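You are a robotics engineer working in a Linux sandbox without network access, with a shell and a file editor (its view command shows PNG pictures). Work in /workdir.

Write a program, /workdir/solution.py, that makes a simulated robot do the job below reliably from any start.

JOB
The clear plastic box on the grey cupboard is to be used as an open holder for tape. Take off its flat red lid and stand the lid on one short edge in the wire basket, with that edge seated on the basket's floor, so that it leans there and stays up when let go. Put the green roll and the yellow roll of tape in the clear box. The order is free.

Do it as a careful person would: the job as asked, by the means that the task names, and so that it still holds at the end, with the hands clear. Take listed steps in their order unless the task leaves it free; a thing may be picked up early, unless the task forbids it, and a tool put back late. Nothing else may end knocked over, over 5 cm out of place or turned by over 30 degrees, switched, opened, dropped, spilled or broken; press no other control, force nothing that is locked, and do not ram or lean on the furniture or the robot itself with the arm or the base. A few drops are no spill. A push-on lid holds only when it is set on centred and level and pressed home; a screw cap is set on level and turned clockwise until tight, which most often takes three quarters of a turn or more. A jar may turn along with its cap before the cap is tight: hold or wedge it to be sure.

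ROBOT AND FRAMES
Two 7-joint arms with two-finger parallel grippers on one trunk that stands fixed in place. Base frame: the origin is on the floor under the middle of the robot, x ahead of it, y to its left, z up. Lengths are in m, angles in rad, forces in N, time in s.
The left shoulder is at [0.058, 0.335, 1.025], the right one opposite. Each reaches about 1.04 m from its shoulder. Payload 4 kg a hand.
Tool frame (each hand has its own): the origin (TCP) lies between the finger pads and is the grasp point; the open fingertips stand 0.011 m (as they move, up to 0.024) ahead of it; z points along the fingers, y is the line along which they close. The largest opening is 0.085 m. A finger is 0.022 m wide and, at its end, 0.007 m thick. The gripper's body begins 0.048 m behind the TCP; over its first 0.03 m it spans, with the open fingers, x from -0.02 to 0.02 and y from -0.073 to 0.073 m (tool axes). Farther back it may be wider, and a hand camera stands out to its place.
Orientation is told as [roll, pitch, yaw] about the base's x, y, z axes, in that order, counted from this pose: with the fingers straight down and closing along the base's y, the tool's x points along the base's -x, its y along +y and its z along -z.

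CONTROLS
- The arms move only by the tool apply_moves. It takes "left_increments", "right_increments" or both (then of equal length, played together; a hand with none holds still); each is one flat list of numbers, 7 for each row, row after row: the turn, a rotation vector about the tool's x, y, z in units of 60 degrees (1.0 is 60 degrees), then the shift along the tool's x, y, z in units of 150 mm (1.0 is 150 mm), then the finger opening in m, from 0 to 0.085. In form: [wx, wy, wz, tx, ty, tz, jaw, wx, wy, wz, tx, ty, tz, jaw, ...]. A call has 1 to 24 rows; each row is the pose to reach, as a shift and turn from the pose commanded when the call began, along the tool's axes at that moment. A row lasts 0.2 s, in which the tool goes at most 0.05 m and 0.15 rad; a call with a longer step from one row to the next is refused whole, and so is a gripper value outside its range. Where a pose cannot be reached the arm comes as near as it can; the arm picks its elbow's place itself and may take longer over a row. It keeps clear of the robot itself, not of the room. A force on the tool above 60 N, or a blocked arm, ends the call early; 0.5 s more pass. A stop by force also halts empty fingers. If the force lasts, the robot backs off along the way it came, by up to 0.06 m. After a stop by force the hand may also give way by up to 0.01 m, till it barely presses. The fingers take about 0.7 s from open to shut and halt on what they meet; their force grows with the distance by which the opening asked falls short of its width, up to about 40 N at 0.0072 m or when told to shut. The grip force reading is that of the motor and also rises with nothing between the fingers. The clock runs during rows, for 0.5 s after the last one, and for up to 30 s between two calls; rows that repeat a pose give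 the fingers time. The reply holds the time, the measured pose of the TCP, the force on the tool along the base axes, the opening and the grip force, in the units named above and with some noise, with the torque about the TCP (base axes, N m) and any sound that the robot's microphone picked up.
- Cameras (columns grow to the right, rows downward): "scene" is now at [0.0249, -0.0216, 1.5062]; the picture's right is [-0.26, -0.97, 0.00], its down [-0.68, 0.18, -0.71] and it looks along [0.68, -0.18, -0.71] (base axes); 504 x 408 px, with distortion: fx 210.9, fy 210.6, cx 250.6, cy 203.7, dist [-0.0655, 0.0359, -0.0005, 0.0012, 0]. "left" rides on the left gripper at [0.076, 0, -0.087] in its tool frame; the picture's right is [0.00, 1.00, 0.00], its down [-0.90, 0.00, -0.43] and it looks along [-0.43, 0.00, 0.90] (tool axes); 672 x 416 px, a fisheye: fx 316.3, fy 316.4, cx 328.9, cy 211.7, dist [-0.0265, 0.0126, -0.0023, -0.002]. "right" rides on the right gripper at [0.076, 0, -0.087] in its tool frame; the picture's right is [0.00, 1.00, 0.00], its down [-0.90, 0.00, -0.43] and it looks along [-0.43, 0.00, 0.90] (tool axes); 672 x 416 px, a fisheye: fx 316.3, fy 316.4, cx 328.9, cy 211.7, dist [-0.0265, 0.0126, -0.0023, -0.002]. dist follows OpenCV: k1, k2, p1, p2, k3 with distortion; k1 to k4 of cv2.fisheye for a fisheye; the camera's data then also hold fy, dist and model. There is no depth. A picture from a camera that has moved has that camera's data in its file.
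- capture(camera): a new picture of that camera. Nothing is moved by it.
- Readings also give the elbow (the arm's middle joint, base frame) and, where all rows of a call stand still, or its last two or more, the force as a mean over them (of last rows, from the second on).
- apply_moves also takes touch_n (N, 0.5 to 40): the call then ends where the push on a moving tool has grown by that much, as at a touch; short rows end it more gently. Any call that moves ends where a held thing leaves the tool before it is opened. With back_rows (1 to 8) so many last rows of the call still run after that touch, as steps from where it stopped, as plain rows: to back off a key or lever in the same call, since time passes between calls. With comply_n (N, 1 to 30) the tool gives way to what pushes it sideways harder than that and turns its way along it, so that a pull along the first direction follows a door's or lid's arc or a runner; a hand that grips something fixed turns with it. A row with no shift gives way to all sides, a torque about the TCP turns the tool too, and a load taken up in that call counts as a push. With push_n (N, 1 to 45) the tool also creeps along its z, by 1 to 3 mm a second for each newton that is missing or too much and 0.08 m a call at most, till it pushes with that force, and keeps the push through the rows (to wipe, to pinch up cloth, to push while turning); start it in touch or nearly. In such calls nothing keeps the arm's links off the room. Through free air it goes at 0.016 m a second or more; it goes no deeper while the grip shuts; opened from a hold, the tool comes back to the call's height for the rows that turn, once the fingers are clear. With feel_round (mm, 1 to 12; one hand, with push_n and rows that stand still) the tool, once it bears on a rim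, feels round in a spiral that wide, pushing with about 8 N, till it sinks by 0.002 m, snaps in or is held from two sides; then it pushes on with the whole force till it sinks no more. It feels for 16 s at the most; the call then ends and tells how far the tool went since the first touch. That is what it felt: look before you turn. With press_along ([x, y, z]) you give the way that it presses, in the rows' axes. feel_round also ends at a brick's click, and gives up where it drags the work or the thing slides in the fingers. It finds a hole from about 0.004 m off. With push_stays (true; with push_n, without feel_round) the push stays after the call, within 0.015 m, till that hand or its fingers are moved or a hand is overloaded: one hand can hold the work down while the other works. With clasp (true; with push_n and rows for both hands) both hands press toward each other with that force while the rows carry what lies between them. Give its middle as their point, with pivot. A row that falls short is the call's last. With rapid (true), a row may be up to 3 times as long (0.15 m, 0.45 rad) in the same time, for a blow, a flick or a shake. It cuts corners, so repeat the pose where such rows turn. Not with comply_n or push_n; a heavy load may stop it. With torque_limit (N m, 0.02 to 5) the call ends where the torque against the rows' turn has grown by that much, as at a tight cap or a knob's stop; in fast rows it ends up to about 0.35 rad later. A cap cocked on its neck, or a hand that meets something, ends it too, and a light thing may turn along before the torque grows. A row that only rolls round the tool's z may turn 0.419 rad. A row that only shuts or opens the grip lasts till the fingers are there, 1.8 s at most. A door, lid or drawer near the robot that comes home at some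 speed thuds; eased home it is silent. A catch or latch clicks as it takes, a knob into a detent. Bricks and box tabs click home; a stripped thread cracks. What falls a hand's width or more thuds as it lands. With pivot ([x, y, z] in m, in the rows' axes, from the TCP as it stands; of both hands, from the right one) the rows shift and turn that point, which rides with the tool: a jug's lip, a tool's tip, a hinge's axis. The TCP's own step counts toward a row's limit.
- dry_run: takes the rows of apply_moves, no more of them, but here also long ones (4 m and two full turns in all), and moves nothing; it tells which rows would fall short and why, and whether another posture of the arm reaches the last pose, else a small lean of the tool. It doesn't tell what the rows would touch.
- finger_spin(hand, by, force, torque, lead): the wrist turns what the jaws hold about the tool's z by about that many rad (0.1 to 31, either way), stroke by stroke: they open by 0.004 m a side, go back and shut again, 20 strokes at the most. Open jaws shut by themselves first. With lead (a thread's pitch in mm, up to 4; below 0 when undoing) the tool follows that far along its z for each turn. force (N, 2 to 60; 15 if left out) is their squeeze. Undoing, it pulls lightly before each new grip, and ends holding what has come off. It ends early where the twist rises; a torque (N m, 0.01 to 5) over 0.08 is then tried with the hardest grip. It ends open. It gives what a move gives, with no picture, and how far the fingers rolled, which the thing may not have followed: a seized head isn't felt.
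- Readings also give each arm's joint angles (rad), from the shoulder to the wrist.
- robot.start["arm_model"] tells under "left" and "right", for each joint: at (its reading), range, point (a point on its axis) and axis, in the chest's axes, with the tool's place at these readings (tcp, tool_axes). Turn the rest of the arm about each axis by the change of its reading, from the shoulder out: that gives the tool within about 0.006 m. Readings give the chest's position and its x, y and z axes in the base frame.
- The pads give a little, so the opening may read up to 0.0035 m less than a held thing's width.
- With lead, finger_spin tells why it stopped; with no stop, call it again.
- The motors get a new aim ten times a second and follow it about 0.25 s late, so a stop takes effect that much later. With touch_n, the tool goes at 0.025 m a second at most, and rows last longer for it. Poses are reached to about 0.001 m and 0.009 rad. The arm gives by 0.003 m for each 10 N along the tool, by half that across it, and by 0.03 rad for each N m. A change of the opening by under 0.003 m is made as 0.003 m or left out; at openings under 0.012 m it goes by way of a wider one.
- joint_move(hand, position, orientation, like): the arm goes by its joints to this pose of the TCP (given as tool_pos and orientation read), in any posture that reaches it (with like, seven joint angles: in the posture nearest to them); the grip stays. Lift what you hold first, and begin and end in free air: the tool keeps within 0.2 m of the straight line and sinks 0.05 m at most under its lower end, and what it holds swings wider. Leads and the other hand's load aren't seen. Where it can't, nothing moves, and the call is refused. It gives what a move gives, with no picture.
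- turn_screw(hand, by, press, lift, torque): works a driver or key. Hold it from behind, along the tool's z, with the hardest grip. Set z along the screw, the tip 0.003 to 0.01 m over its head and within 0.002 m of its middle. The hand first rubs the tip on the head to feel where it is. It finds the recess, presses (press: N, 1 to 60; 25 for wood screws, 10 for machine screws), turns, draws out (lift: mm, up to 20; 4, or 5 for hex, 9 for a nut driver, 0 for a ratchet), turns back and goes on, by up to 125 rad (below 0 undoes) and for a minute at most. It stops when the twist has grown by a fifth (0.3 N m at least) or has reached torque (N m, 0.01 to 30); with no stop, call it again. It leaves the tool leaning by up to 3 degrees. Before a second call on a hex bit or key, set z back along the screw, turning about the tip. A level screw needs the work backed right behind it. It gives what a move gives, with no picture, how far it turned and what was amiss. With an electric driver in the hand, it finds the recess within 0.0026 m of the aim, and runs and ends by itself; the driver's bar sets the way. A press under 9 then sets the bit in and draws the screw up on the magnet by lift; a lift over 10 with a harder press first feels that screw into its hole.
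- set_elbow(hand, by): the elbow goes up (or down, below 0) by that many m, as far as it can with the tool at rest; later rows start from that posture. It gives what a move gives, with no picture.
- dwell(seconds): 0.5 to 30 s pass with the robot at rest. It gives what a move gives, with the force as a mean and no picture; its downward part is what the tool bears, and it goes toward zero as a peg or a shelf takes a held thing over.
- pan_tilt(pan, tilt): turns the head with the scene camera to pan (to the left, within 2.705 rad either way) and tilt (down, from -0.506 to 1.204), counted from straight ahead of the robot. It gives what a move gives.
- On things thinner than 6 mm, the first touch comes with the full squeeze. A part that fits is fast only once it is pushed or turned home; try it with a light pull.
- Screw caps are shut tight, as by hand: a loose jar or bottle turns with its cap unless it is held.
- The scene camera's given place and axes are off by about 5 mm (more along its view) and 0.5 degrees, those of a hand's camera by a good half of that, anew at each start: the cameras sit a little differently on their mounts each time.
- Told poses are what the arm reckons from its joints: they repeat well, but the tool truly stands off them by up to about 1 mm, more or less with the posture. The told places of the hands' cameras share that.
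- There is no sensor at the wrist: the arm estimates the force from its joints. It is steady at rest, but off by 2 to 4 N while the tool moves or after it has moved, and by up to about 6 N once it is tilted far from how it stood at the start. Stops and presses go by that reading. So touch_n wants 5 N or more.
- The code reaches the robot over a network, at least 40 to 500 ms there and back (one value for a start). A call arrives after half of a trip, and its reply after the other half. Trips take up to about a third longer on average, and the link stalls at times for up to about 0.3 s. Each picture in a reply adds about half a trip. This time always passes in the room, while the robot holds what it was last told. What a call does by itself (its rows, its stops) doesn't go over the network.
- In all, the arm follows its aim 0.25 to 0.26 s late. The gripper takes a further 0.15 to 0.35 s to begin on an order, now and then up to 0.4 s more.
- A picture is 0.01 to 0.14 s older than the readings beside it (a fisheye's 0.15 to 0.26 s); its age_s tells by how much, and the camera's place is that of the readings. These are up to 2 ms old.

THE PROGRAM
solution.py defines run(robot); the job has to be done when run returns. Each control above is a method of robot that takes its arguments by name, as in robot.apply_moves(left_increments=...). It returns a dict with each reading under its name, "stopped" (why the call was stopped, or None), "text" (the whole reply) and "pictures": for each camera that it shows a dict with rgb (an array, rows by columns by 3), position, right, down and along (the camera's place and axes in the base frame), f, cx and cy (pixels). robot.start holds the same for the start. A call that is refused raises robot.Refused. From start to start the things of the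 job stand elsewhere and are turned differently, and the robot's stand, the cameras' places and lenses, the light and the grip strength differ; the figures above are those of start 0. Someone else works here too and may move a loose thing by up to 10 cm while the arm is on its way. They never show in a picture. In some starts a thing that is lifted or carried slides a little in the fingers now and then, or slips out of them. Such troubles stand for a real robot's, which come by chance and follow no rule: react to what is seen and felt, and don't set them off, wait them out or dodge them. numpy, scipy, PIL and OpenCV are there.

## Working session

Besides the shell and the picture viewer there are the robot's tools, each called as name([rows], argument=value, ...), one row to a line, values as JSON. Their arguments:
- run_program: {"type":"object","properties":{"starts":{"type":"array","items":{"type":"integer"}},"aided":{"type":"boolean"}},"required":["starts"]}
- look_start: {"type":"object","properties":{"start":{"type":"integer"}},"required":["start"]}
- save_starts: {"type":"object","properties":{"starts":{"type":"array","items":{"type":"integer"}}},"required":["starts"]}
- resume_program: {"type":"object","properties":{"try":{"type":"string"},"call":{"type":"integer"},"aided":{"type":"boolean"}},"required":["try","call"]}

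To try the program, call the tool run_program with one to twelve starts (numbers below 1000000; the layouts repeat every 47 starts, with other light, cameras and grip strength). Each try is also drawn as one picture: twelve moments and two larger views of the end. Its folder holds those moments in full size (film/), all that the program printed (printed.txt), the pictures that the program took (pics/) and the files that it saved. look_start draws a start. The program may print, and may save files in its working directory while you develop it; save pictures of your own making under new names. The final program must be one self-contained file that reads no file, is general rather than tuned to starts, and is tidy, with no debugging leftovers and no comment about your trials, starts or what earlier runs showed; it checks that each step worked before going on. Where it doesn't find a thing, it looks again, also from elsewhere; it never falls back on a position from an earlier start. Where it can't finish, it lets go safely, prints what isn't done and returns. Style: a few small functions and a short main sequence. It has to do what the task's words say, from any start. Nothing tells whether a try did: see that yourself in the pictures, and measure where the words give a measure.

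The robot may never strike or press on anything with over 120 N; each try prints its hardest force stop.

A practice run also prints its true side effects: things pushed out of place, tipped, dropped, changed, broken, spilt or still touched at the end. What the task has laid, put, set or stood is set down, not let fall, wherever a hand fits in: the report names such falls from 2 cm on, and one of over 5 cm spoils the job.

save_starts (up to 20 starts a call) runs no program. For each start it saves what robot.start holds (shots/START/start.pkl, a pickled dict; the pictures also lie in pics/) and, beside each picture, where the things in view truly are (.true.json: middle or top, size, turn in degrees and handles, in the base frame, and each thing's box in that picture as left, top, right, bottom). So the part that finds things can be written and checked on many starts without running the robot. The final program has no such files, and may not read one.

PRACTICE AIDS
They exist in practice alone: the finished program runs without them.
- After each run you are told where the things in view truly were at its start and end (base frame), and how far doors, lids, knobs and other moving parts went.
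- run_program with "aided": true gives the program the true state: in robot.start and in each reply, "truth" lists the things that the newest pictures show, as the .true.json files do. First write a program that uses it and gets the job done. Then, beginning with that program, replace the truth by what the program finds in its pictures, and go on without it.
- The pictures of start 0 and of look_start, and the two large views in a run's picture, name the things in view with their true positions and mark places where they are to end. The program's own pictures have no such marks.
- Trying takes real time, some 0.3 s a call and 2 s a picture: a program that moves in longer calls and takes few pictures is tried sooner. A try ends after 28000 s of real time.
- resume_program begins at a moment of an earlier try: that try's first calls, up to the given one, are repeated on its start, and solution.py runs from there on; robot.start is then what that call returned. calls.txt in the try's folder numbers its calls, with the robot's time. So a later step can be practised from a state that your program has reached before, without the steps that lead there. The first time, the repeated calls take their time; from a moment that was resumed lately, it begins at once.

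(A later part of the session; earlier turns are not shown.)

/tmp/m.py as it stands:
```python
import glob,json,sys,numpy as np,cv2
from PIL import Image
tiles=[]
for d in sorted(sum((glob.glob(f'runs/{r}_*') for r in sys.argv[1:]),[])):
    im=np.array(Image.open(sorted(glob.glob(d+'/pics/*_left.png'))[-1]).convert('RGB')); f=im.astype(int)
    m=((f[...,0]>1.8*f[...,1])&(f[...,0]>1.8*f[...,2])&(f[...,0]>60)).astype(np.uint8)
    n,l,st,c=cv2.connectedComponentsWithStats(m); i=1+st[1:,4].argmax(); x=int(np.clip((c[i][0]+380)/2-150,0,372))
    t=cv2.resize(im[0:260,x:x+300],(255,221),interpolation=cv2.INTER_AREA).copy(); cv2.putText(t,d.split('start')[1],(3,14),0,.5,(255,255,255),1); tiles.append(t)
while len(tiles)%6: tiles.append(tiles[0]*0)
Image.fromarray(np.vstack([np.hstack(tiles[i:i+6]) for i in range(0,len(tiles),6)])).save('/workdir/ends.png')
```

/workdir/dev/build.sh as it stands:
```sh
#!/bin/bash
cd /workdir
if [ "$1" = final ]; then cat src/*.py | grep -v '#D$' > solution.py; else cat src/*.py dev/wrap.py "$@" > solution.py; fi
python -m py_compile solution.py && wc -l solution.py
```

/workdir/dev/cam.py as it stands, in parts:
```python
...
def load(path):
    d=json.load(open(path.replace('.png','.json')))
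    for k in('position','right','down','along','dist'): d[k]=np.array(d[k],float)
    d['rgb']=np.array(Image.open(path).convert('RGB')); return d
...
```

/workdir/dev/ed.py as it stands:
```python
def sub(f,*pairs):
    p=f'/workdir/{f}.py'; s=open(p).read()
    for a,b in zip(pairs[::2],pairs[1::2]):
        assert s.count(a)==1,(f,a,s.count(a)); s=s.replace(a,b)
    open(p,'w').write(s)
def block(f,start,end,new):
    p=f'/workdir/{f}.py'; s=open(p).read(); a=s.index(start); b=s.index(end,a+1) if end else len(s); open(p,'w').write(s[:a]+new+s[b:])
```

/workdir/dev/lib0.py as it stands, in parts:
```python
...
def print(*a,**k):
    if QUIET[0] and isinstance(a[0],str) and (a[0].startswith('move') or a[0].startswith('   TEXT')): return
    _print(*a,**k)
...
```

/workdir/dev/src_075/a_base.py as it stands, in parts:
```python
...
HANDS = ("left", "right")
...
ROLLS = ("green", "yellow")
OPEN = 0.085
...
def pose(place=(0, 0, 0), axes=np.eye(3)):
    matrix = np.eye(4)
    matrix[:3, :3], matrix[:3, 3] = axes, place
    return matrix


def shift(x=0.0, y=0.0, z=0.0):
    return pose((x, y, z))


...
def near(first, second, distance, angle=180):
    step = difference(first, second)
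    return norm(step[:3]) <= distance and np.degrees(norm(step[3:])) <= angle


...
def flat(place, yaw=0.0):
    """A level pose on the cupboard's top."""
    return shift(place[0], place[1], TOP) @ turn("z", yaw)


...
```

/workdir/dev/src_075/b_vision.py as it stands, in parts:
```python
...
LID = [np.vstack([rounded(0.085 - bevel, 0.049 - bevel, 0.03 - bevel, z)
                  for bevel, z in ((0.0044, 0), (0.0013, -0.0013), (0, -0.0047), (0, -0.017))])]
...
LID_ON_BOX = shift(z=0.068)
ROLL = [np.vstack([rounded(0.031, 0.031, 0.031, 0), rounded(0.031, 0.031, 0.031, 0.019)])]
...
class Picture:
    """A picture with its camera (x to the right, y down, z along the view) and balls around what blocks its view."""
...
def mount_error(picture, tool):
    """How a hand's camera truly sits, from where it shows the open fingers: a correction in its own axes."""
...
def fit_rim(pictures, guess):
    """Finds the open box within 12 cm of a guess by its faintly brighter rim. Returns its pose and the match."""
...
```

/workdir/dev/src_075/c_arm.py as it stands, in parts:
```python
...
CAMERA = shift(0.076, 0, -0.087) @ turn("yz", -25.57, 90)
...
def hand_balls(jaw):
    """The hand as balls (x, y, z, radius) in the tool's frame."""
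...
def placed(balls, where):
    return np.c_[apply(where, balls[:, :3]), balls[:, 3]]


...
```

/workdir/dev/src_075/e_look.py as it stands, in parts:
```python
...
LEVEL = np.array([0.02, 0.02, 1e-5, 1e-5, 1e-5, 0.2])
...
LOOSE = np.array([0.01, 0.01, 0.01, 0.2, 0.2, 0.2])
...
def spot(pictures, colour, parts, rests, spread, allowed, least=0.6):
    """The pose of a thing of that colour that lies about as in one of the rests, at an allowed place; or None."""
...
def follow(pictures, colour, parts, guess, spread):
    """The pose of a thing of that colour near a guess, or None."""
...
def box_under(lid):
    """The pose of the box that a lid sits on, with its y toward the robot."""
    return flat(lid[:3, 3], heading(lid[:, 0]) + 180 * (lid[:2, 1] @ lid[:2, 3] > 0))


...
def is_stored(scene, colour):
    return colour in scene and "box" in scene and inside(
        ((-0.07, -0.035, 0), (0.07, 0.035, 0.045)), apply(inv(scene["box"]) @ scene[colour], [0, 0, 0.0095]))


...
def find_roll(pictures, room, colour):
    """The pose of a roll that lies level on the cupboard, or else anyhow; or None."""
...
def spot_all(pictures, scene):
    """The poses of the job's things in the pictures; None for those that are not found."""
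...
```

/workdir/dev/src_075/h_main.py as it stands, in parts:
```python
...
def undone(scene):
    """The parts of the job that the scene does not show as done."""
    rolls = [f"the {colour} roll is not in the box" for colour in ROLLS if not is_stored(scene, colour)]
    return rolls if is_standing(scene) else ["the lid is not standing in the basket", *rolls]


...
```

View /workdir/m.png

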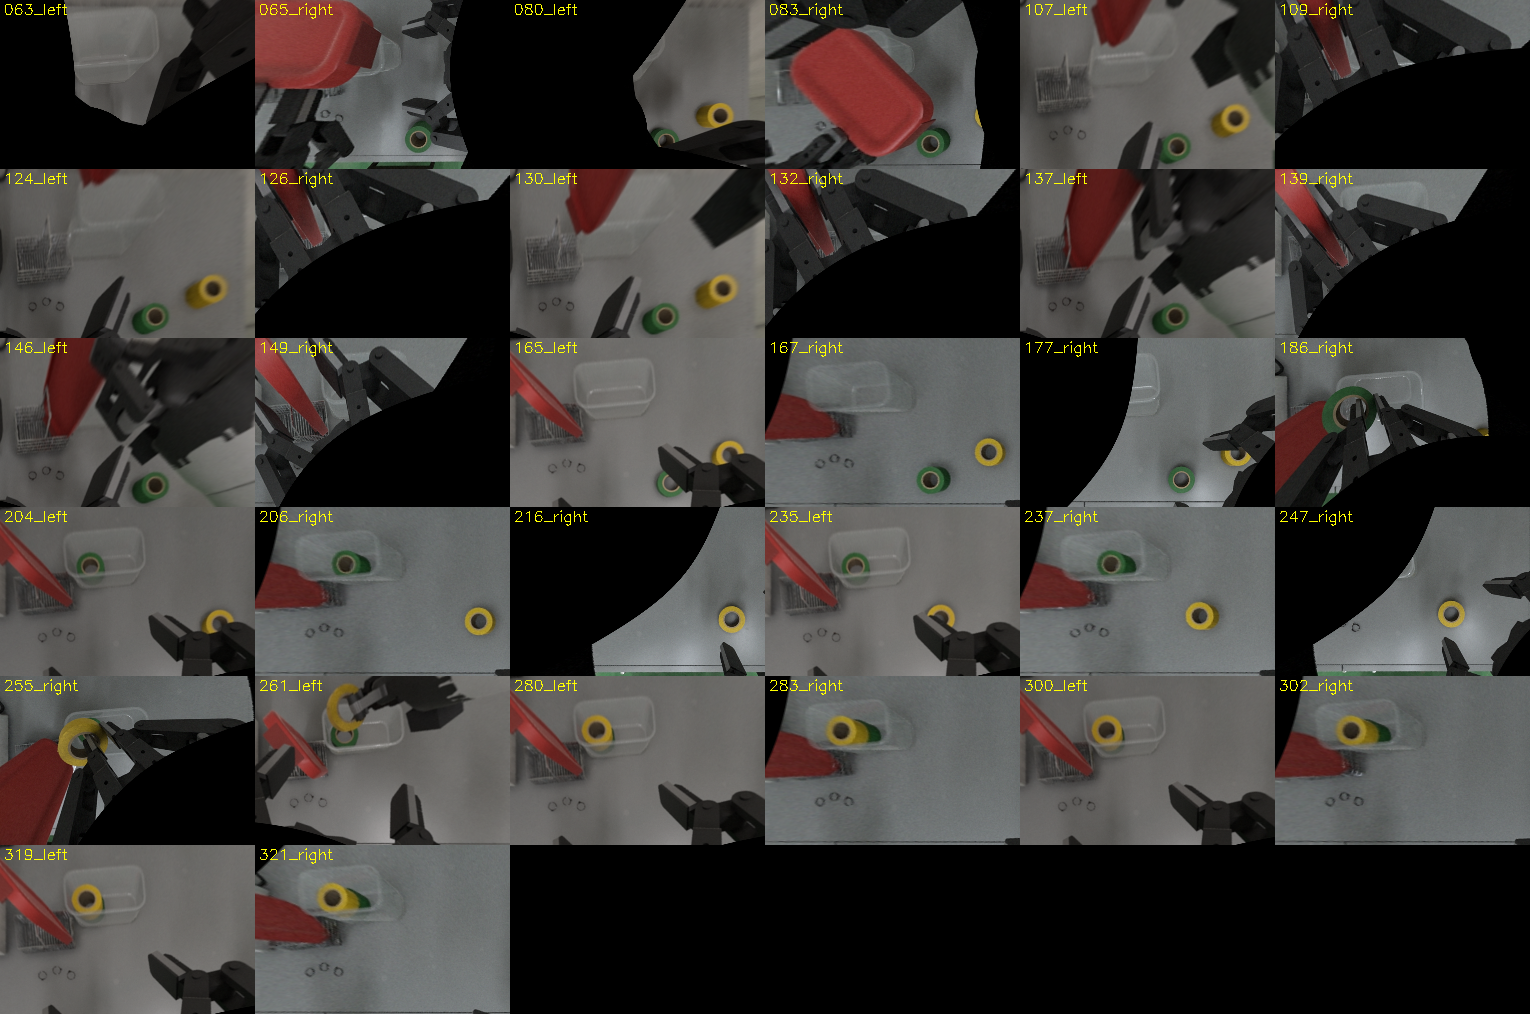

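```bash
cd /workdir && sed -n 75,190p src/e_look.py; sed -n 30,56p runs/075_start3038/calls.txt | tr '\n' ';'
```

```text
    """The cupboard's frame, which the closed box marks: from the first pictures or else from a sweep of the head."""
    pictures = map(Picture, arms.robot.start["pictures"].values())
    for pan in (0, 0.7, -0.7, None):
        lid = spot(pictures, "red", LID, [LID_ON_BOX], LEVEL, lambda place: norm(place[:2]) < 1.2, 0.55)
        if lid is not None:
            return box_under(lid)
        require(pan is not None, "the box with the red lid is nowhere to be seen")
        for hand in HANDS:
            arms.rest(hand, {}, 0.8 * np.array([np.cos(pan), np.sin(pan), 1]))
        arms.call("pan_tilt", pan=pan, tilt=0.75)
        pictures = [arms.picture("scene"), *arms.both_pictures()]


def is_closed(scene):
    return "lid" in scene and "box" in scene and any(
        near(scene["lid"] @ half, scene["box"] @ LID_ON_BOX, 0.008, 4) for half in HALVES)


def is_standing(scene):
    if "lid" not in scene or "basket" not in scene:
        return False
    foot = min(apply(inv(scene["basket"]) @ scene["lid"], [[0.085, 0, 0], [-0.085, 0, 0]]), key=lambda end: end[2])
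    return abs(scene["lid"][2, 0]) > 0.85 and inside(((-0.057, -0.034, 0), (0.057, 0.034, 0.028)), foot)


def is_stored(scene, colour):
    return colour in scene and "box" in scene and inside(
        ((-0.07, -0.035, 0), (0.07, 0.035, 0.045)), apply(inv(scene["box"]) @ scene[colour], [0, 0, 0.0095]))


def on_cupboard(room, place):
    return inside(CUPBOARD, apply(inv(room), place)) and not inside(CLEANER, apply(inv(room), place), 0.01)


def find_roll(pictures, room, colour):
    """The pose of a roll that lies level on the cupboard, or else anyhow; or None."""
    allowed, leans = partial(on_cupboard, room), [shift(z=0.03) @ turn("x", angle) for angle in (0, 60, -60)]
    roll = spot(pictures, colour, ROLL, [np.eye(4)], LEVEL, allowed)
    if roll is None:
        roll = spot(pictures, colour, ROLL, leans, ANYHOW, allowed, 0.5)
        roll = roll if roll is None else follow(pictures, colour, ROLL, roll, ANYHOW)
    return roll if roll is None or roll[2, 2] > 0 else roll @ shift(z=0.019) @ FLIP


def find_lid(pictures, room):
    """The lid's pose, however it lies, from its outlines in two pictures; or None."""
    views, across, misfit = [], [], 0
    for picture in pictures:
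        outlines = [outline for outline in picture.outlines("red")
                    if any(on_cupboard(room, place) for place in picture.on_level(outline[::10], TOP + 0.04))]
        if not outlines:
            return None
        views.append((picture, max(outlines, key=area)))
        ray = picture.rays(cv2.minAreaRect(views[-1][1].astype(np.float32))[0])
        across.append(np.eye(3) - np.outer(ray, ray))
    middle = np.linalg.solve(sum(across), sum(part @ picture.pose[:3, 3] for part, picture in zip(across, pictures)))
    guesses = pose(middle) @ TUMBLES @ shift(z=0.01)
    corners, ways = np.array([apply(guess, np.vstack(LID)) for guess in guesses]), SPINS[:18, :2, 0].T
    for picture, outline in views:
        misfit += np.abs(np.ptp(picture.pixels(corners) @ ways, axis=1) - np.ptp(outline @ ways, axis=0)).sum(axis=1)
    ranked = guesses[misfit.argsort()]
    starts = [*ranked[ranked[:, 2, 2] > 0][:4], *ranked[ranked[:, 2, 2] <= 0][:4]]
    return best_fit([fit_outline(views, LID, start, ANYHOW) for start in starts], 0.6)


def find_closed_lid(pictures, room):
    """The lid's pose if both pictures show it sitting on the box, or None."""
    lid = spot(pictures, "red", LID, [LID_ON_BOX], LEVEL, partial(on_cupboard, room), 0.8)
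    checked = None if lid is None else follow(pictures, "red", LID, lid, LOOSE)
    return lid if checked is not None and near(checked, lid, 0.015, 4) else None


def spot_all(pictures, scene):
    """The poses of the job's things in the pictures; None for those that are not found."""
    room, lid = scene["room"], find_closed_lid(pictures, scene["room"])
    box = None if lid is None else box_under(lid)
    if "box" not in scene:
        room = box if box is not None and near(box, room, 0.045, 8) else room
    elif box is None:
        lid = follow(pictures, "red", LID, scene["lid"], LOOSE) if is_standing(scene) else None
        lid = find_lid(pictures, room) if lid is None else lid
        box = best_fit([fit_rim(pictures, scene["box"])], 0.45)
    basket = best_fit([fit_basket(pictures[0], basket_guess(pictures[0], room))], 1)
    rolls = {colour: find_roll(pictures, room, colour) for colour in ROLLS}
    found = dict(room=room, lid=lid, box=box, basket=basket, **rolls)
    for name in scene.keys() if lid is not None else ():
        if norm(lid[:2, 3] - scene[name][:2, 3]) < 0.09 and (found[name] is None or name == "basket"):
            found[name] = scene[name]  # the lid hides it
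    return found


def survey(arms, scene):
    """Looks over the cupboard with both hands, from other places too if need be, and brings the scene up to date."""
    missing = set(BLOCKS)
    for sights in SIGHTS:
        for hand, sight in zip(HANDS[::-1], sights[::-1]):
            look_at(arms, scene, hand, apply(scene["room"], sight), 0.38)
        for name, found in spot_all(arms.both_pictures(), scene).items():
            if found is not None and name in missing:
                scene[name] = found
                missing.remove(name)
        arms.furniture = {"room": scene["room"]}
        note_scene(scene, missing)  #D
        if not missing:
            return
    raise Failed("not found: " + ", ".join(sorted(missing)))


30 62.1 s dwell;31 62.2 s capture;32 63.4 s dwell;33 63.5 s capture;34 66.0 s apply_moves;35 69.1 s apply_moves;36 72.5 s apply_moves;37 74.3 s apply_moves;38 75.8 s apply_moves;39 77.3 s apply_moves;40 80.1 s apply_moves;41 81.7 s apply_moves;42 83.4 s apply_moves;43 85.8 s apply_moves;44 88.0 s apply_moves;45 89.8 s apply_moves;46 91.6 s apply_moves;47 92.9 s dwell;48 93.0 s capture;49 94.2 s dwell;50 94.3 s capture;51 96.3 s apply_moves;52 99.9 s joint_move;53 103.6 s joint_move;54 104.5 s apply_moves;55 104.6 s dry_run;56 106.6 s apply_moves;
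```

```bash
cd /workdir && cat > /tmp/chk2.py <<'EOF'
import glob,json,sys
from PIL import Image
src=''.join(l for f in sorted(glob.glob('/workdir/src/*.py')) for l in open(f) if not l.rstrip().endswith('#D'))
exec(src)
D='/workdir/runs/075_start3038/pics/'
def pic(n):
    j=json.load(open(D+n+'.json')); j['rgb']=np.array(Image.open(D+n+'.png').convert('RGB')); return Picture(j)
mount={h:mount_error(pic('000_'+h),pic('000_'+h).pose@inv(CAMERA)) for h in HANDS}
def pair(a,b):
    ps=[pic(f'{a:03d}_left'),pic(f'{b:03d}_right')]
    sc=np.vstack([placed(hand_balls(OPEN),p.pose@inv(CAMERA)) for p in ps])
    for p,h in zip(ps,HANDS): p.screens=sc; p.pose=p.pose@mount[h]
    return ps
scene={'room':flat([0.831,-0.104],40)}
for a,b in ((13,15),(165,167),(204,206),(235,237),(280,283),(300,302),(319,321)):
    f=spot_all(pair(a,b),scene)
    r=inv(f['box'])
    print(a,{k:None if v is None else ((r@v)[:3,3]*1e3).round().astype(int).tolist()+[round(float(v[2,2]),2)] for k,v in f.items()})
    scene.update({k:v for k,v in f.items() if v is not None}); print('   ',undone(scene))
EOF
python /tmp/chk2.py
```

```text
13 {'room': [0, 0, 0, 1.0], 'lid': [0, 0, 68, 1.0], 'box': [0, 0, 0, 1.0], 'basket': [148, 34, 0, 1.0], 'green': [-99, 165, 0, 1.0], 'yellow': [-229, 102, 0, 1.0]}
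    ['the lid is not standing in the basket', 'the green roll is not in the box', 'the yellow roll is not in the box']
165 {'room': [-25, 26, 0, 1.0], 'lid': None, 'box': [0, 0, 0, 1.0], 'basket': [164, 49, 0, 1.0], 'green': [-109, 199, 0, 1.0], 'yellow': [-244, 148, 0, 1.0]}
    ['the lid is not standing in the basket', 'the green roll is not in the box', 'the yellow roll is not in the box']
204 {'room': [-25, 25, 0, 1.0], 'lid': None, 'box': [0, 0, 0, 1.0], 'basket': [165, 48, 0, 1.0], 'green': [36, -8, 0, 1.0], 'yellow': [-244, 147, 0, 1.0]}
    ['the lid is not standing in the basket', 'the yellow roll is not in the box']
235 {'room': [-25, 25, 0, 1.0], 'lid': None, 'box': [0, 0, 0, 1.0], 'basket': [165, 48, 0, 1.0], 'green': [36, -8, 0, 1.0], 'yellow': [-147, 126, 0, 1.0]}
    ['the lid is not standing in the basket', 'the yellow roll is not in the box']
280 {'room': [-25, 25, 0, 1.0], 'lid': None, 'box': [0, 0, 0, 1.0], 'basket': [140, 51, 0, 1.0], 'green': [-10, -11, 22, 0.77], 'yellow': [79, -17, 0, 1.0]}
    ['the lid is not standing in the basket', 'the yellow roll is not in the box']
300 {'room': [-25, 26, 0, 1.0], 'lid': None, 'box': [0, 0, 0, 1.0], 'basket': [141, 50, 0, 1.0], 'green': [-16, -9, 26, 0.77], 'yellow': [79, -17, 0, 1.0]}
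    ['the lid is not standing in the basket', 'the yellow roll is not in the box']
319 {'room': [-25, 25, 0, 1.0], 'lid': [104, 54, 104, 0.16], 'box': [0, 0, 0, 1.0], 'basket': [141, 49, 0, 1.0], 'green': [-5, -21, 14, 0.75], 'yellow': [37, 6, 35, 0.23]}
    []
```

```bash
cd /workdir && python - <<'EOF'
exec(open('/workdir/dev/ed.py').read())
sub('src/e_look','''def find_lid(pictures, room):
''','''def find_pile(pictures, scene):
    """The poses of both rolls if one lies in the box on the other, which it hides; or None."""
    if not all(is_stored(scene, colour) for colour in ROLLS):
        return None
    lower, upper = sorted(ROLLS, key=lambda colour: scene[colour][2, 3])
    on_top = scene[lower] @ shift(z=0.023)
    roll = follow(pictures, upper, ROLL, on_top, LOOSE)
    return {lower: scene[lower], upper: roll} if roll is not None and near(roll, on_top, 0.02) else None


def find_lid(pictures, room):
''','''    rolls = {colour: find_roll(''','''    rolls = find_pile(pictures, scene) or {colour: find_roll(''')
s=open('/tmp/chk2.py').read()
s=s.replace("    f=spot_all(","    if a==280: scene['yellow']=scene['box']@shift(0.036,0,0.03)\n    f=spot_all(")
open('/tmp/chk2.py','w').write(s)
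EOF
python /tmp/chk2.py | tail -6
cat > /tmp/chk3.py <<'EOF'
import glob,json,sys
from PIL import Image
src=''.join(l for f in sorted(glob.glob('/workdir/src/*.py')) for l in open(f) if not l.rstrip().endswith('#D'))
exec(src)
def pic(f):
    j=json.load(open(f[:-3]+'json')); j['rgb']=np.array(Image.open(f).convert('RGB')); return Picture(j)
for D in sorted(glob.glob('/workdir/runs/075_*')+glob.glob('/workdir/runs/068_*')):
    fs=sorted(glob.glob(D+'/pics/*.png')); ps=[pic(f) for f in fs[-2:]]
    lid=spot([pic(f) for f in fs[:3]],"red", LID, [LID_ON_BOX], LEVEL, lambda place: norm(place[:2]) < 1.2, 0.55)
    if lid is None: print(D[-4:],'no room'); continue
    room=box_under(lid); sc={'room':room,'box':fit_rim(ps,room)[0]}
    sc.update({c:r for c in ROLLS if (r:=find_roll(ps,room,c)) is not None})
    print(D[-4:],[bool(is_stored(sc,c)) for c in ROLLS],find_pile(ps,sc) is not None,end=' | ')
EOF
python /tmp/chk3.py
```

```text
280 {'room': [-25, 25, 0, 1.0], 'lid': None, 'box': [0, 0, 0, 1.0], 'basket': [140, 51, 0, 1.0], 'green': [36, -8, 0, 1.0], 'yellow': [39, 1, 25, 1.0]}
    ['the lid is not standing in the basket']
300 {'room': [-25, 26, 0, 1.0], 'lid': None, 'box': [0, 0, 0, 1.0], 'basket': [141, 50, 0, 1.0], 'green': [36, -7, 0, 1.0], 'yellow': [39, -1, 25, 0.97]}
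    ['the lid is not standing in the basket']
319 {'room': [-25, 25, 0, 1.0], 'lid': [104, 54, 104, 0.16], 'box': [0, 0, 0, 1.0], 'basket': [141, 49, 0, 1.0], 'green': [36, -8, 0, 1.0], 'yellow': [40, -2, 29, 0.92]}
    []
2043 [True, True] False | 2044 [True, True] False | 2047 [True, True] False | 2048 [True, True] False | 2051 [False, False] False | 2052 [True, True] False | 2054 [True, True] False | 2055 [True, True] False | 2058 [True, True] False | 2060 [True, True] False | 2062 [True, True] False | 2063 [True, True] False | 3010 [True, True] False | 3014 [True, True] False | 3019 [True, True] False | 3026 [True, True] False | 3031 [True, True] False | 3035 [False, False] False | 3038 [True, False] False | 3042 [True, True] False | 3046 [True, True] False | 3047 [True, True] False | 3051 [True, True] False | 3053 [True, True] False | 
```

```bash
cd /workdir && dev/build.sh final && awk 'length>120' solution.py; grep -n "note(\|traceback\|#D\|in_basket" solution.py; cp solution.py dev/final_076.py; cp -r src dev/src_076; python - <<'EOF'
import ast,re,builtins
s=open('solution.py').read(); t=ast.parse(s)
defs=[n.name for n in ast.walk(t) if isinstance(n,(ast.FunctionDef,ast.ClassDef))]
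defs+=[x.id for n in t.body if isinstance(n,ast.Assign) for g in n.targets for x in ast.walk(g) if isinstance(x,ast.Name)]
defs+=[(a.asname or a.name) for n in t.body if isinstance(n,(ast.Import,ast.ImportFrom)) for a in n.names]
print('unused:',[d for d in defs if len(re.findall(r'\b'+d+r'\b',s))<2])
stored={x.id for x in ast.walk(t) if isinstance(x,ast.Name) and not isinstance(x.ctx,ast.Load)}|{a.arg for a in ast.walk(t) if isinstance(a,ast.arg)}|set(defs)|set(dir(builtins))|{h.name for h in ast.walk(t) if isinstance(h,ast.ExceptHandler)}
print('undefined:',{x.id for x in ast.walk(t) if isinstance(x,ast.Name)}-stored)
EOF
```

```text
1553 solution.py
unused: []
undefined: set()
```

run_program(starts=[3055,3056,3058,3059,3063,3069,3075,3080,3085,3090,3096,3101])

```text
start 3055: the program ran to its end; ended at 337 s after 186 calls; force stops 0; side effects: none; picture: runs/076_start3055/film.png
truly, at the start (base frame, m): store box middle [0.849, -0.03, 0.83], turned 45.0 degrees; lid middle [0.849, -0.03, 0.859], turned 45.0 degrees; wire basket middle [1.012, 0.067, 0.83], turned 124.0 degrees; insulating tape middle [0.673, 0.058, 0.809], turned -8.0 degrees; insulating tape middle [0.707, -0.272, 0.809], turned -174.0 degrees
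truly, at the end (base frame, m): store box middle [0.822, -0.057, 0.83], turned 43.0 degrees; lid middle [0.989, 0.083, 0.9], turned -136.0 degrees; wire basket middle [1.011, 0.065, 0.83], turned 124.0 degrees; insulating tape middle [0.852, -0.032, 0.813], turned -72.0 degrees; insulating tape middle [0.797, -0.081, 0.813], turned 108.0 degrees; buffed ring middle [0.837, 0.14, 0.801], turned 155.0 degrees; buffed ring middle [0.869, 0.155, 0.801], turned 55.0 degrees; buffed ring middle [0.884, 0.189, 0.801], turned -45.0 degrees; cleaner timer dial middle [1.0, 0.257, 0.862], turned to 0.0 degrees (shut 0.0, open 150.0); cleaner lid middle [1.094, 0.221, 0.926], turned to -0.0 degrees (shut 0.0, open 105.0); ultrasonic cleaner middle [1.088, 0.227, 0.861], turned -135.0 degrees; cleaner start key middle [1.058, 0.3, 0.856], slid to -0.0 (shut 0.0, open 0.002)
truly, parts that move: cleaner timer dial turns from 0 (shut) to 150 (open) degrees: 0 at the start, 0 to 0 on the way, 0 at the end; cleaner lid turns from 0 (shut) to 105 (open) degrees: -0 at the start, -0 to -0 on the way, -0 at the end; cleaner start key slides from 0 (shut) to 2 (open) mm: -0 at the start, -0 to -0 on the way, -0 at the end; right low cupboard door turns from 0 (shut) to 108 (open) degrees: 0 at the start, 0 to 0 on the way, 0 at the end; top drawer slides from 0 (shut) to 315 (open) mm: 0 at the start, 0 to 0 on the way, 0 at the end
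The job is done.

start 3056: the program ran to its end; ended at 678 s after 357 calls; force stops 0; side effects: none; picture: runs/076_start3056/film.png
truly, at the start (base frame, m): store box middle [0.623, 0.523, 0.83], turned 90.0 degrees; lid middle [0.623, 0.523, 0.859], turned 90.0 degrees; wire basket middle [0.757, 0.665, 0.83], turned -176.0 degrees; insulating tape middle [0.438, 0.591, 0.809], turned -157.0 degrees; insulating tape middle [0.583, 0.378, 0.809], turned -53.0 degrees; buffed ring middle [0.496, 0.635, 0.801], turned -160.0 degrees; buffed ring middle [0.507, 0.668, 0.801], turned 100.0 degrees; buffed ring middle [0.495, 0.703, 0.801], turned 0.0 degrees
truly, at the end (base frame, m): store box middle [0.61, 0.516, 0.83], turned 69.0 degrees; lid middle [0.785, 0.678, 0.901], turned 100.0 degrees; wire basket middle [0.757, 0.665, 0.83], turned -176.0 degrees; insulating tape middle [0.626, 0.551, 0.813], turned -132.0 degrees; insulating tape middle [0.595, 0.48, 0.813], turned -125.0 degrees; buffed ring middle [0.496, 0.635, 0.801], turned -160.0 degrees; buffed ring middle [0.507, 0.668, 0.801], turned 100.0 degrees; buffed ring middle [0.495, 0.703, 0.801], turned 0.0 degrees; cleaner timer dial middle [0.53, 0.833, 0.862], turned to 0.0 degrees (shut 0.0, open 150.0); cleaner lid middle [0.621, 0.873, 0.926], turned to -0.0 degrees (shut 0.0, open 105.0); cleaner start key middle [0.54, 0.905, 0.856], slid to -0.0 (shut 0.0, open 0.002); ultrasonic cleaner middle [0.613, 0.873, 0.861], turned -90.0 degrees
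truly, parts that move: cleaner timer dial turns from 0 (shut) to 150 (open) degrees: 0 at the start, 0 to 0 on the way, 0 at the end; cleaner lid turns from 0 (shut) to 105 (open) degrees: -0 at the start, -0 to -0 on the way, -0 at the end; right low cupboard door turns from 0 (shut) to 108 (open) degrees: 0 at the start, 0 to 0 on the way, 0 at the end; cleaner start key slides from 0 (shut) to 2 (open) mm: -0 at the start, -0 to -0 on the way, -0 at the end
Trouble: the box is not felt
Trouble: the fingers missed the green roll
The job is done.

start 3058: the program ran to its end; ended at 414 s after 221 calls; force stops 0; side effects: none; picture: runs/076_start3058/film.png
truly, at the start (base frame, m): store box middle [0.826, -0.099, 0.83], turned 40.0 degrees; lid middle [0.826, -0.099, 0.859], turned 40.0 degrees; wire basket middle [1.002, -0.139, 0.83], turned -143.0 degrees; insulating tape middle [0.76, 0.023, 0.809], turned 29.0 degrees; insulating tape middle [0.514, -0.224, 0.809], turned 8.0 degrees
truly, at the end (base frame, m): store box middle [0.802, -0.118, 0.83], turned 40.0 degrees; lid middle [0.976, -0.148, 0.9], turned -68.0 degrees; wire basket middle [1.003, -0.138, 0.83], turned -142.0 degrees; insulating tape middle [0.831, -0.093, 0.813], turned 54.0 degrees; insulating tape middle [0.774, -0.139, 0.813], turned 154.0 degrees; buffed ring middle [0.829, 0.071, 0.801], turned 150.0 degrees; buffed ring middle [0.861, 0.084, 0.801], turned 50.0 degrees; buffed ring middle [0.879, 0.116, 0.801], turned -50.0 degrees; cleaner timer dial middle [1.001, 0.173, 0.862], turned to 0.0 degrees (shut 0.0, open 150.0); cleaner lid middle [1.091, 0.129, 0.926], turned to -0.0 degrees (shut 0.0, open 105.0); ultrasonic cleaner middle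 [1.085, 0.136, 0.861], turned -140.0 degrees; cleaner start key middle [1.063, 0.212, 0.856], slid to -0.0 (shut 0.0, open 0.002)
truly, parts that move: cleaner lid turns from 0 (shut) to 105 (open) degrees: -0 at the start, -0 to -0 on the way, -0 at the end; cleaner timer dial turns from 0 (shut) to 150 (open) degrees: 0 at the start, 0 to 0 on the way, 0 at the end; cleaner start key slides from 0 (shut) to 2 (open) mm: -0 at the start, -0 to -0 on the way, -0 at the end; right low cupboard door turns from 0 (shut) to 108 (open) degrees: 0 at the start, 0 to 0 on the way, 0 at the end; top drawer slides from 0 (shut) to 315 (open) mm: 0 at the start, 0 to 0 on the way, 0 at the end; second drawer slides from 0 (shut) to 315 (open) mm: 0 at the start, 0 to 0 on the way, 0 at the end
Trouble: the fingers missed the green roll
The job is done.

start 3059: the program ran to its end; ended at 404 s after 206 calls; force stops 0; side effects: none; picture: runs/076_start3059/film.png
truly, at the start (base frame, m): store box middle [0.835, 0.049, 0.83], turned 48.0 degrees; lid middle [0.835, 0.049, 0.859], turned 48.0 degrees; wire basket middle [0.91, 0.183, 0.83], turned -132.0 degrees; insulating tape middle [0.756, 0.138, 0.809], turned 37.0 degrees; insulating tape middle [0.624, 0.089, 0.809], turned -94.0 degrees
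truly, at the end (base frame, m): store box middle [0.808, 0.028, 0.83], turned 48.0 degrees; lid middle [0.936, 0.196, 0.901], turned 132.0 degrees; wire basket middle [0.91, 0.181, 0.83], turned -131.0 degrees; insulating tape middle [0.835, 0.056, 0.813], turned 30.0 degrees; insulating tape middle [0.785, 0.001, 0.813], turned -156.0 degrees; buffed ring middle [0.815, 0.218, 0.801], turned 158.0 degrees; buffed ring middle [0.846, 0.235, 0.801], turned 58.0 degrees; buffed ring middle [0.859, 0.269, 0.801], turned -42.0 degrees; cleaner timer dial middle [0.972, 0.342, 0.862], turned to 0.0 degrees (shut 0.0, open 150.0); cleaner lid middle [1.067, 0.311, 0.926], turned to -0.0 degrees (shut 0.0, open 105.0); ultrasonic cleaner middle [1.061, 0.317, 0.861], turned -132.0 degrees; cleaner start key middle [1.028, 0.389, 0.856], slid to -0.0 (shut 0.0, open 0.002)
truly, parts that move: cleaner lid turns from 0 (shut) to 105 (open) degrees: -0 at the start, -0 to -0 on the way, -0 at the end; cleaner timer dial turns from 0 (shut) to 150 (open) degrees: 0 at the start, 0 to 0 on the way, 0 at the end; cleaner start key slides from 0 (shut) to 2 (open) mm: -0 at the start, -0 to -0 on the way, -0 at the end; right low cupboard door turns from 0 (shut) to 108 (open) degrees: 0 at the start, 0 to 0 on the way, 0 at the end
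The job is done.

start 3063: the program ran to its end; ended at 436 s after 243 calls; force stops 0; side effects: none; picture: runs/076_start3063/film.png
truly, at the start (base frame, m): store box middle [0.838, 0.06, 0.83], turned 50.0 degrees; lid middle [0.838, 0.06, 0.859], turned 50.0 degrees; wire basket middle [0.973, 0.013, 0.83], turned 5.0 degrees; insulating tape middle [0.746, 0.166, 0.809], turned 110.0 degrees; insulating tape middle [0.813, -0.119, 0.809], turned 161.0 degrees
truly, at the end (base frame, m): store box middle [0.819, 0.039, 0.83], turned 51.0 degrees; lid middle [0.945, 0.02, 0.901], turned 90.0 degrees; wire basket middle [0.974, 0.013, 0.83], turned 6.0 degrees; insulating tape middle [0.841, 0.06, 0.813], turned 96.0 degrees; insulating tape middle [0.843, 0.066, 0.832], turned -147.0 degrees; buffed ring middle [0.812, 0.228, 0.801], turned 160.0 degrees; buffed ring middle [0.842, 0.246, 0.801], turned 60.0 degrees; buffed ring middle [0.855, 0.281, 0.801], turned -40.0 degrees; cleaner timer dial middle [0.965, 0.359, 0.862], turned to 0.0 degrees (shut 0.0, open 150.0); cleaner lid middle [1.061, 0.331, 0.926], turned to -0.0 degrees (shut 0.0, open 105.0); ultrasonic cleaner middle [1.054, 0.336, 0.861], turned -130.0 degrees; cleaner start key middle [1.019, 0.407, 0.856], slid to -0.0 (shut 0.0, open 0.002)
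truly, parts that move: cleaner timer dial turns from 0 (shut) to 150 (open) degrees: 0 at the start, 0 to 0 on the way, 0 at the end; cleaner lid turns from 0 (shut) to 105 (open) degrees: -0 at the start, -0 to -0 on the way, -0 at the end; cleaner start key slides from 0 (shut) to 2 (open) mm: -0 at the start, -0 to -0 on the way, -0 at the end; top drawer slides from 0 (shut) to 315 (open) mm: 0 at the start, 0 to 0 on the way, 0 at the end; right low cupboard door turns from 0 (shut) to 108 (open) degrees: 0 at the start, 0 to 0 on the way, 0 at the end
The job is done.

start 3069: the program ran to its end; ended at 382 s after 206 calls; force stops 0; side effects: none; picture: runs/076_start3069/film.png
truly, at the start (base frame, m): store box middle [0.798, 0.0, 0.83], turned 47.0 degrees; lid middle [0.798, 0.0, 0.859], turned 47.0 degrees; wire basket middle [0.877, 0.132, 0.83], turned -133.0 degrees; insulating tape middle [0.618, -0.05, 0.809], turned -164.0 degrees; insulating tape middle [0.601, -0.24, 0.809], turned -104.0 degrees
truly, at the end (base frame, m): store box middle [0.775, -0.021, 0.83], turned 48.0 degrees; lid middle [0.903, 0.144, 0.901], turned 131.0 degrees; wire basket middle [0.878, 0.13, 0.83], turned -132.0 degrees; insulating tape middle [0.801, 0.008, 0.813], turned 166.0 degrees; insulating tape middle [0.749, -0.047, 0.813], turned -180.0 degrees; buffed ring middle [0.783, 0.169, 0.801], turned 157.0 degrees; buffed ring middle [0.814, 0.185, 0.801], turned 57.0 degrees; buffed ring middle [0.828, 0.219, 0.801], turned -43.0 degrees; cleaner timer dial middle [0.943, 0.29, 0.862], turned to 0.0 degrees (shut 0.0, open 150.0); cleaner lid middle [1.037, 0.256, 0.926], turned to -0.0 degrees (shut 0.0, open 105.0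); ultrasonic cleaner middle [1.031, 0.262, 0.861], turned -133.0 degrees; cleaner start key middle [1.0, 0.335, 0.856], slid to -0.0 (shut 0.0, open 0.002)
truly, parts that move: cleaner lid turns from 0 (shut) to 105 (open) degrees: -0 at the start, -0 to -0 on the way, -0 at the end; cleaner timer dial turns from 0 (shut) to 150 (open) degrees: 0 at the start, 0 to 0 on the way, 0 at the end; cleaner start key slides from 0 (shut) to 2 (open) mm: -0 at the start, -0 to -0 on the way, -0 at the end; right low cupboard door turns from 0 (shut) to 108 (open) degrees: 0 at the start, 0 to 0 on the way, 0 at the end; top drawer slides from 0 (shut) to 315 (open) mm: 0 at the start, 0 to 0 on the way, 0 at the end
The job is done.

start 3075: the program ran to its end; ended at 398 s after 189 calls; force stops 0; side effects: none; picture: runs/076_start3075/film.png
truly, at the start (base frame, m): store box middle [0.825, -0.137, 0.83], turned 38.0 degrees; lid middle [0.825, -0.137, 0.859], turned 38.0 degrees; wire basket middle [0.754, -0.003, 0.83], turned -44.0 degrees; insulating tape middle [0.673, -0.067, 0.809], turned -31.0 degrees; insulating tape middle [0.593, -0.113, 0.809], turned -123.0 degrees
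truly, at the end (base frame, m): store box middle [0.825, -0.137, 0.83], turned 38.0 degrees; lid middle [0.767, -0.028, 0.901], turned 44.0 degrees; wire basket middle [0.752, -0.002, 0.83], turned -43.0 degrees; insulating tape middle [0.854, -0.112, 0.813], turned -18.0 degrees; insulating tape middle [0.798, -0.158, 0.813], turned 85.0 degrees; buffed ring middle [0.834, 0.033, 0.801], turned 148.0 degrees; buffed ring middle [0.867, 0.044, 0.801], turned 48.0 degrees; buffed ring middle [0.886, 0.076, 0.801], turned -52.0 degrees; cleaner timer dial middle [1.01, 0.129, 0.862], turned to 0.0 degrees (shut 0.0, open 150.0); cleaner lid middle [1.098, 0.082, 0.926], turned to -0.0 degrees (shut 0.0, open 105.0); cleaner start key middle [1.073, 0.165, 0.856], slid to -0.0 (shut 0.0, open 0.002); ultrasonic cleaner middle [1.093, 0.089, 0.861], turned -142.0 degrees
truly, parts that move: cleaner lid turns from 0 (shut) to 105 (open) degrees: -0 at the start, -0 to -0 on the way, -0 at the end; cleaner timer dial turns from 0 (shut) to 150 (open) degrees: 0 at the start, 0 to 0 on the way, 0 at the end; cleaner start key slides from 0 (shut) to 2 (open) mm: -0 at the start, -0 to -0 on the way, -0 at the end; right low cupboard door turns from 0 (shut) to 108 (open) degrees: 0 at the start, 0 to 0 on the way, 0 at the end
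The job is done.

start 3080: the program ran to its end; ended at 410 s after 221 calls; force stops 0; side effects: none; picture: runs/076_start3080/film.png
truly, at the start (base frame, m): store box middle [0.815, -0.124, 0.83], turned 39.0 degrees; lid middle [0.815, -0.124, 0.859], turned 39.0 degrees; wire basket middle [0.96, -0.007, 0.83], turned -55.0 degrees; insulating tape middle [0.747, 0.02, 0.809], turned -134.0 degrees; insulating tape middle [0.597, -0.25, 0.809], turned -133.0 degrees
truly, at the end (base frame, m): store box middle [0.814, -0.124, 0.83], turned 36.0 degrees; lid middle [0.934, 0.011, 0.901], turned -143.0 degrees; wire basket middle [0.96, -0.007, 0.83], turned -55.0 degrees; insulating tape middle [0.846, -0.102, 0.813], turned 164.0 degrees; insulating tape middle [0.784, -0.143, 0.813], turned 65.0 degrees; buffed ring middle [0.823, 0.045, 0.801], turned 149.0 degrees; buffed ring middle [0.856, 0.057, 0.801], turned 49.0 degrees; buffed ring middle [0.876, 0.088, 0.801], turned -51.0 degrees; cleaner timer dial middle [0.999, 0.142, 0.862], turned to 0.0 degrees (shut 0.0, open 150.0); cleaner lid middle [1.088, 0.095, 0.926], turned to -0.0 degrees (shut 0.0, open 105.0); ultrasonic cleaner middle [1.082, 0.102, 0.861], turned -141.0 degrees; cleaner start key middle [1.062, 0.179, 0.856], slid to -0.0 (shut 0.0, open 0.002)
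truly, parts that move: cleaner timer dial turns from 0 (shut) to 150 (open) degrees: 0 at the start, 0 to 0 on the way, 0 at the end; cleaner lid turns from 0 (shut) to 105 (open) degrees: -0 at the start, -0 to -0 on the way, -0 at the end; cleaner start key slides from 0 (shut) to 2 (open) mm: -0 at the start, -0 to -0 on the way, -0 at the end; top drawer slides from 0 (shut) to 315 (open) mm: 0 at the start, 0 to 0 on the way, 0 at the end; right low cupboard door turns from 0 (shut) to 108 (open) degrees: 0 at the start, 0 to 0 on the way, 0 at the end
The job is done.

start 3085: the program ran to its end; ended at 389 s after 206 calls; force stops 0; side effects: none; picture: runs/076_start3085/film.png
truly, at the start (base frame, m): store box middle [0.831, -0.104, 0.83], turned 40.0 degrees; lid middle [0.831, -0.104, 0.859], turned 40.0 degrees; wire basket middle [0.926, 0.017, 0.83], turned -140.0 degrees; insulating tape middle [0.65, -0.04, 0.809], turned -151.0 degrees; insulating tape middle [0.59, -0.174, 0.809], turned 155.0 degrees
truly, at the end (base frame, m): store box middle [0.808, -0.123, 0.83], turned 40.0 degrees; lid middle [0.896, 0.007, 0.901], turned 128.0 degrees; wire basket middle [0.926, 0.019, 0.83], turned -140.0 degrees; insulating tape middle [0.835, -0.1, 0.813], turned 155.0 degrees; insulating tape middle [0.781, -0.143, 0.813], turned -76.0 degrees; buffed ring middle [0.836, 0.065, 0.801], turned 150.0 degrees; buffed ring middle [0.869, 0.078, 0.801], turned 50.0 degrees; buffed ring middle [0.888, 0.11, 0.801], turned -50.0 degrees; cleaner timer dial middle [1.01, 0.166, 0.862], turned to 0.0 degrees (shut 0.0, open 150.0); cleaner lid middle [1.099, 0.121, 0.926], turned to -0.0 degrees (shut 0.0, open 105.0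); ultrasonic cleaner middle [1.094, 0.127, 0.861], turned -140.0 degrees
truly, parts that move: cleaner lid turns from 0 (shut) to 105 (open) degrees: -0 at the start, -0 to -0 on the way, -0 at the end; cleaner timer dial turns from 0 (shut) to 150 (open) degrees: 0 at the start, 0 to 0 on the way, 0 at the end; cleaner start key slides from 0 (shut) to 2 (open) mm: -0 at the start, -0 to -0 on the way, -0 at the end; right low cupboard door turns from 0 (shut) to 108 (open) degrees: 0 at the start, 0 to 0 on the way, 0 at the end; top drawer slides from 0 (shut) to 315 (open) mm: 0 at the start, 0 to 0 on the way, 0 at the end
The job is done.

start 3090: the program ran to its end; ended at 381 s after 195 calls; force stops 0; side effects: none; picture: runs/076_start3090/film.png
truly, at the start (base frame, m): store box middle [0.827, -0.026, 0.83], turned 45.0 degrees; lid middle [0.827, -0.026, 0.859], turned 45.0 degrees; wire basket middle [0.971, 0.086, 0.83], turned -54.0 degrees; insulating tape middle [0.696, 0.064, 0.809], turned -120.0 degrees; insulating tape middle [0.585, -0.176, 0.809], turned -22.0 degrees
truly, at the end (base frame, m): store box middle [0.801, -0.048, 0.83], turned 45.0 degrees; lid middle [0.947, 0.101, 0.9], turned -132.0 degrees; wire basket middle [0.971, 0.084, 0.83], turned -55.0 degrees; insulating tape middle [0.828, -0.021, 0.813], turned 177.0 degrees; insulating tape middle [0.776, -0.075, 0.813], turned -102.0 degrees; buffed ring middle [0.815, 0.144, 0.801], turned 155.0 degrees; buffed ring middle [0.847, 0.159, 0.801], turned 55.0 degrees; buffed ring middle [0.862, 0.193, 0.801], turned -45.0 degrees; cleaner timer dial middle [0.979, 0.26, 0.862], turned to 0.0 degrees (shut 0.0, open 150.0); cleaner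 lid middle [1.072, 0.224, 0.926], turned to -0.0 degrees (shut 0.0, open 105.0); ultrasonic cleaner middle [1.066, 0.23, 0.861], turned -135.0 degrees; cleaner start key middle [1.037, 0.304, 0.856], slid to -0.0 (shut 0.0, open 0.002)
truly, parts that move: cleaner timer dial turns from 0 (shut) to 150 (open) degrees: 0 at the start, 0 to 0 on the way, 0 at the end; cleaner lid turns from 0 (shut) to 105 (open) degrees: -0 at the start, -0 to -0 on the way, -0 at the end; cleaner start key slides from 0 (shut) to 2 (open) mm: -0 at the start, -0 to -0 on the way, -0 at the end; right low cupboard door turns from 0 (shut) to 108 (open) degrees: 0 at the start, 0 to 0 on the way, 0 at the end; top drawer slides from 0 (shut) to 315 (open) mm: 0 at the start, 0 to 0 on the way, 0 at the end
The job is done.

start 3096: the program ran to its end; ended at 421 s after 222 calls; force stops 0; side effects: none; picture: runs/076_start3096/film.png
truly, at the start (base frame, m): store box middle [0.857, -0.042, 0.83], turned 44.0 degrees; lid middle [0.857, -0.042, 0.859], turned 44.0 degrees; wire basket middle [0.953, 0.077, 0.83], turned 150.0 degrees; insulating tape middle [0.77, 0.108, 0.809], turned -138.0 degrees; insulating tape middle [0.699, -0.117, 0.809], turned -39.0 degrees
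truly, at the end (base frame, m): store box middle [0.831, -0.067, 0.83], turned 43.0 degrees; lid middle [0.925, 0.083, 0.9], turned -109.0 degrees; wire basket middle [0.954, 0.077, 0.83], turned 150.0 degrees; insulating tape middle [0.861, -0.042, 0.813], turned 169.0 degrees; insulating tape middle [0.807, -0.09, 0.813], turned 147.0 degrees; buffed ring middle [0.848, 0.128, 0.801], turned 154.0 degrees; buffed ring middle [0.88, 0.143, 0.801], turned 54.0 degrees; buffed ring middle [0.896, 0.176, 0.801], turned -46.0 degrees; cleaner timer dial middle [1.014, 0.242, 0.862], turned to 0.0 degrees (shut 0.0, open 150.0); cleaner lid middle [1.106, 0.204, 0.926], turned to -0.0 degrees (shut 0.0, open 105.0); ultrasonic cleaner middle [1.1, 0.21, 0.861], turned -136.0 degrees; cleaner start key middle [1.073, 0.284, 0.856], slid to -0.0 (shut 0.0, open 0.002)
truly, parts that move: cleaner timer dial turns from 0 (shut) to 150 (open) degrees: 0 at the start, 0 to 0 on the way, 0 at the end; cleaner lid turns from 0 (shut) to 105 (open) degrees: -0 at the start, -0 to -0 on the way, -0 at the end; cleaner start key slides from 0 (shut) to 2 (open) mm: -0 at the start, -0 to -0 on the way, -0 at the end; right low cupboard door turns from 0 (shut) to 108 (open) degrees: 0 at the start, 0 to 0 on the way, 0 at the end; top drawer slides from 0 (shut) to 315 (open) mm: 0 at the start, 0 to 0 on the way, 0 at the end
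The job is done.

start 3101: the program ran to its end; ended at 337 s after 185 calls; force stops 0; side effects: none; picture: runs/076_start3101/film.png
truly, at the start (base frame, m): store box middle [0.8, 0.045, 0.83], turned 51.0 degrees; lid middle [0.8, 0.045, 0.859], turned 51.0 degrees; wire basket middle [1.003, 0.07, 0.83], turned -48.0 degrees; insulating tape middle [0.871, 0.219, 0.809], turned -71.0 degrees; insulating tape middle [0.554, -0.112, 0.809], turned 4.0 degrees
truly, at the end (base frame, m): store box middle [0.8, 0.047, 0.83], turned 50.0 degrees; lid middle [0.978, 0.082, 0.9], turned -122.0 degrees; wire basket middle [1.003, 0.069, 0.83], turned -48.0 degrees; insulating tape middle [0.826, 0.077, 0.813], turned -87.0 degrees; insulating tape middle [0.775, 0.018, 0.813], turned -9.0 degrees; buffed ring middle [0.773, 0.213, 0.801], turned 161.0 degrees; buffed ring middle [0.803, 0.231, 0.801], turned 61.0 degrees; buffed ring middle [0.815, 0.266, 0.801], turned -39.0 degrees; cleaner timer dial middle [0.924, 0.344, 0.862], turned to 0.0 degrees (shut 0.0, open 150.0); cleaner lid middle [1.021, 0.317, 0.926], turned to -0.0 degrees (shut 0.0, open 105.0); cleaner start key middle [0.978, 0.393, 0.856], slid to -0.0 (shut 0.0, open 0.002); ultrasonic cleaner middle [1.014, 0.323, 0.861], turned -129.0 degrees
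truly, parts that move: cleaner timer dial turns from 0 (shut) to 150 (open) degrees: 0 at the start, 0 to 0 on the way, 0 at the end; cleaner lid turns from 0 (shut) to 105 (open) degrees: -0 at the start, -0 to -0 on the way, -0 at the end; cleaner start key slides from 0 (shut) to 2 (open) mm: -0 at the start, -0 to -0 on the way, -0 at the end; right low cupboard door turns from 0 (shut) to 108 (open) degrees: 0 at the start, 0 to 0 on the way, 0 at the end; top drawer slides from 0 (shut) to 315 (open) mm: 0 at the start, 0 to 0 on the way, 0 at the end
The job is done.
```

```bash
cd /workdir && python /tmp/m.py 076; cmp solution.py runs/076_start3055/solution.py && echo same file; python - <<'EOF'
import glob,json
from PIL import Image
exec(open('/workdir/solution.py').read())
def pic(f):
    j=json.load(open(f[:-3]+'json')); j['rgb']=np.array(Image.open(f).convert('RGB')); return Picture(j)
for s,room in (('3056',flat([0.623,0.523],90)),('3058',flat([0.826,-0.099],40))):
    last=None; print(s,end=': ')
    for f in sorted(glob.glob(f'/workdir/runs/076_start{s}/pics/*.png'))[3:]:
        r=spot([pic(f)],'green',ROLL,[np.eye(4)],LEVEL,partial(on_cupboard,room),0.8)
        if r is not None and (last is None or not near(r,last,0.012)):
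            print(f.split('/')[-1][:-4],r[:2,3].round(3),'' if last is None else round(norm((r-last)[:2,3]),3),end=' | '); last=r
    print()
EOF
```

```text
same file
3056: 010_left [0.436 0.591]  | 313_left [0.458 0.546] 0.049 | 360_right [0.621 0.543] 0.163 | 
3058: 013_left [0.766 0.017]  | 180_left [ 0.69 -0.01] 0.081 | 
```

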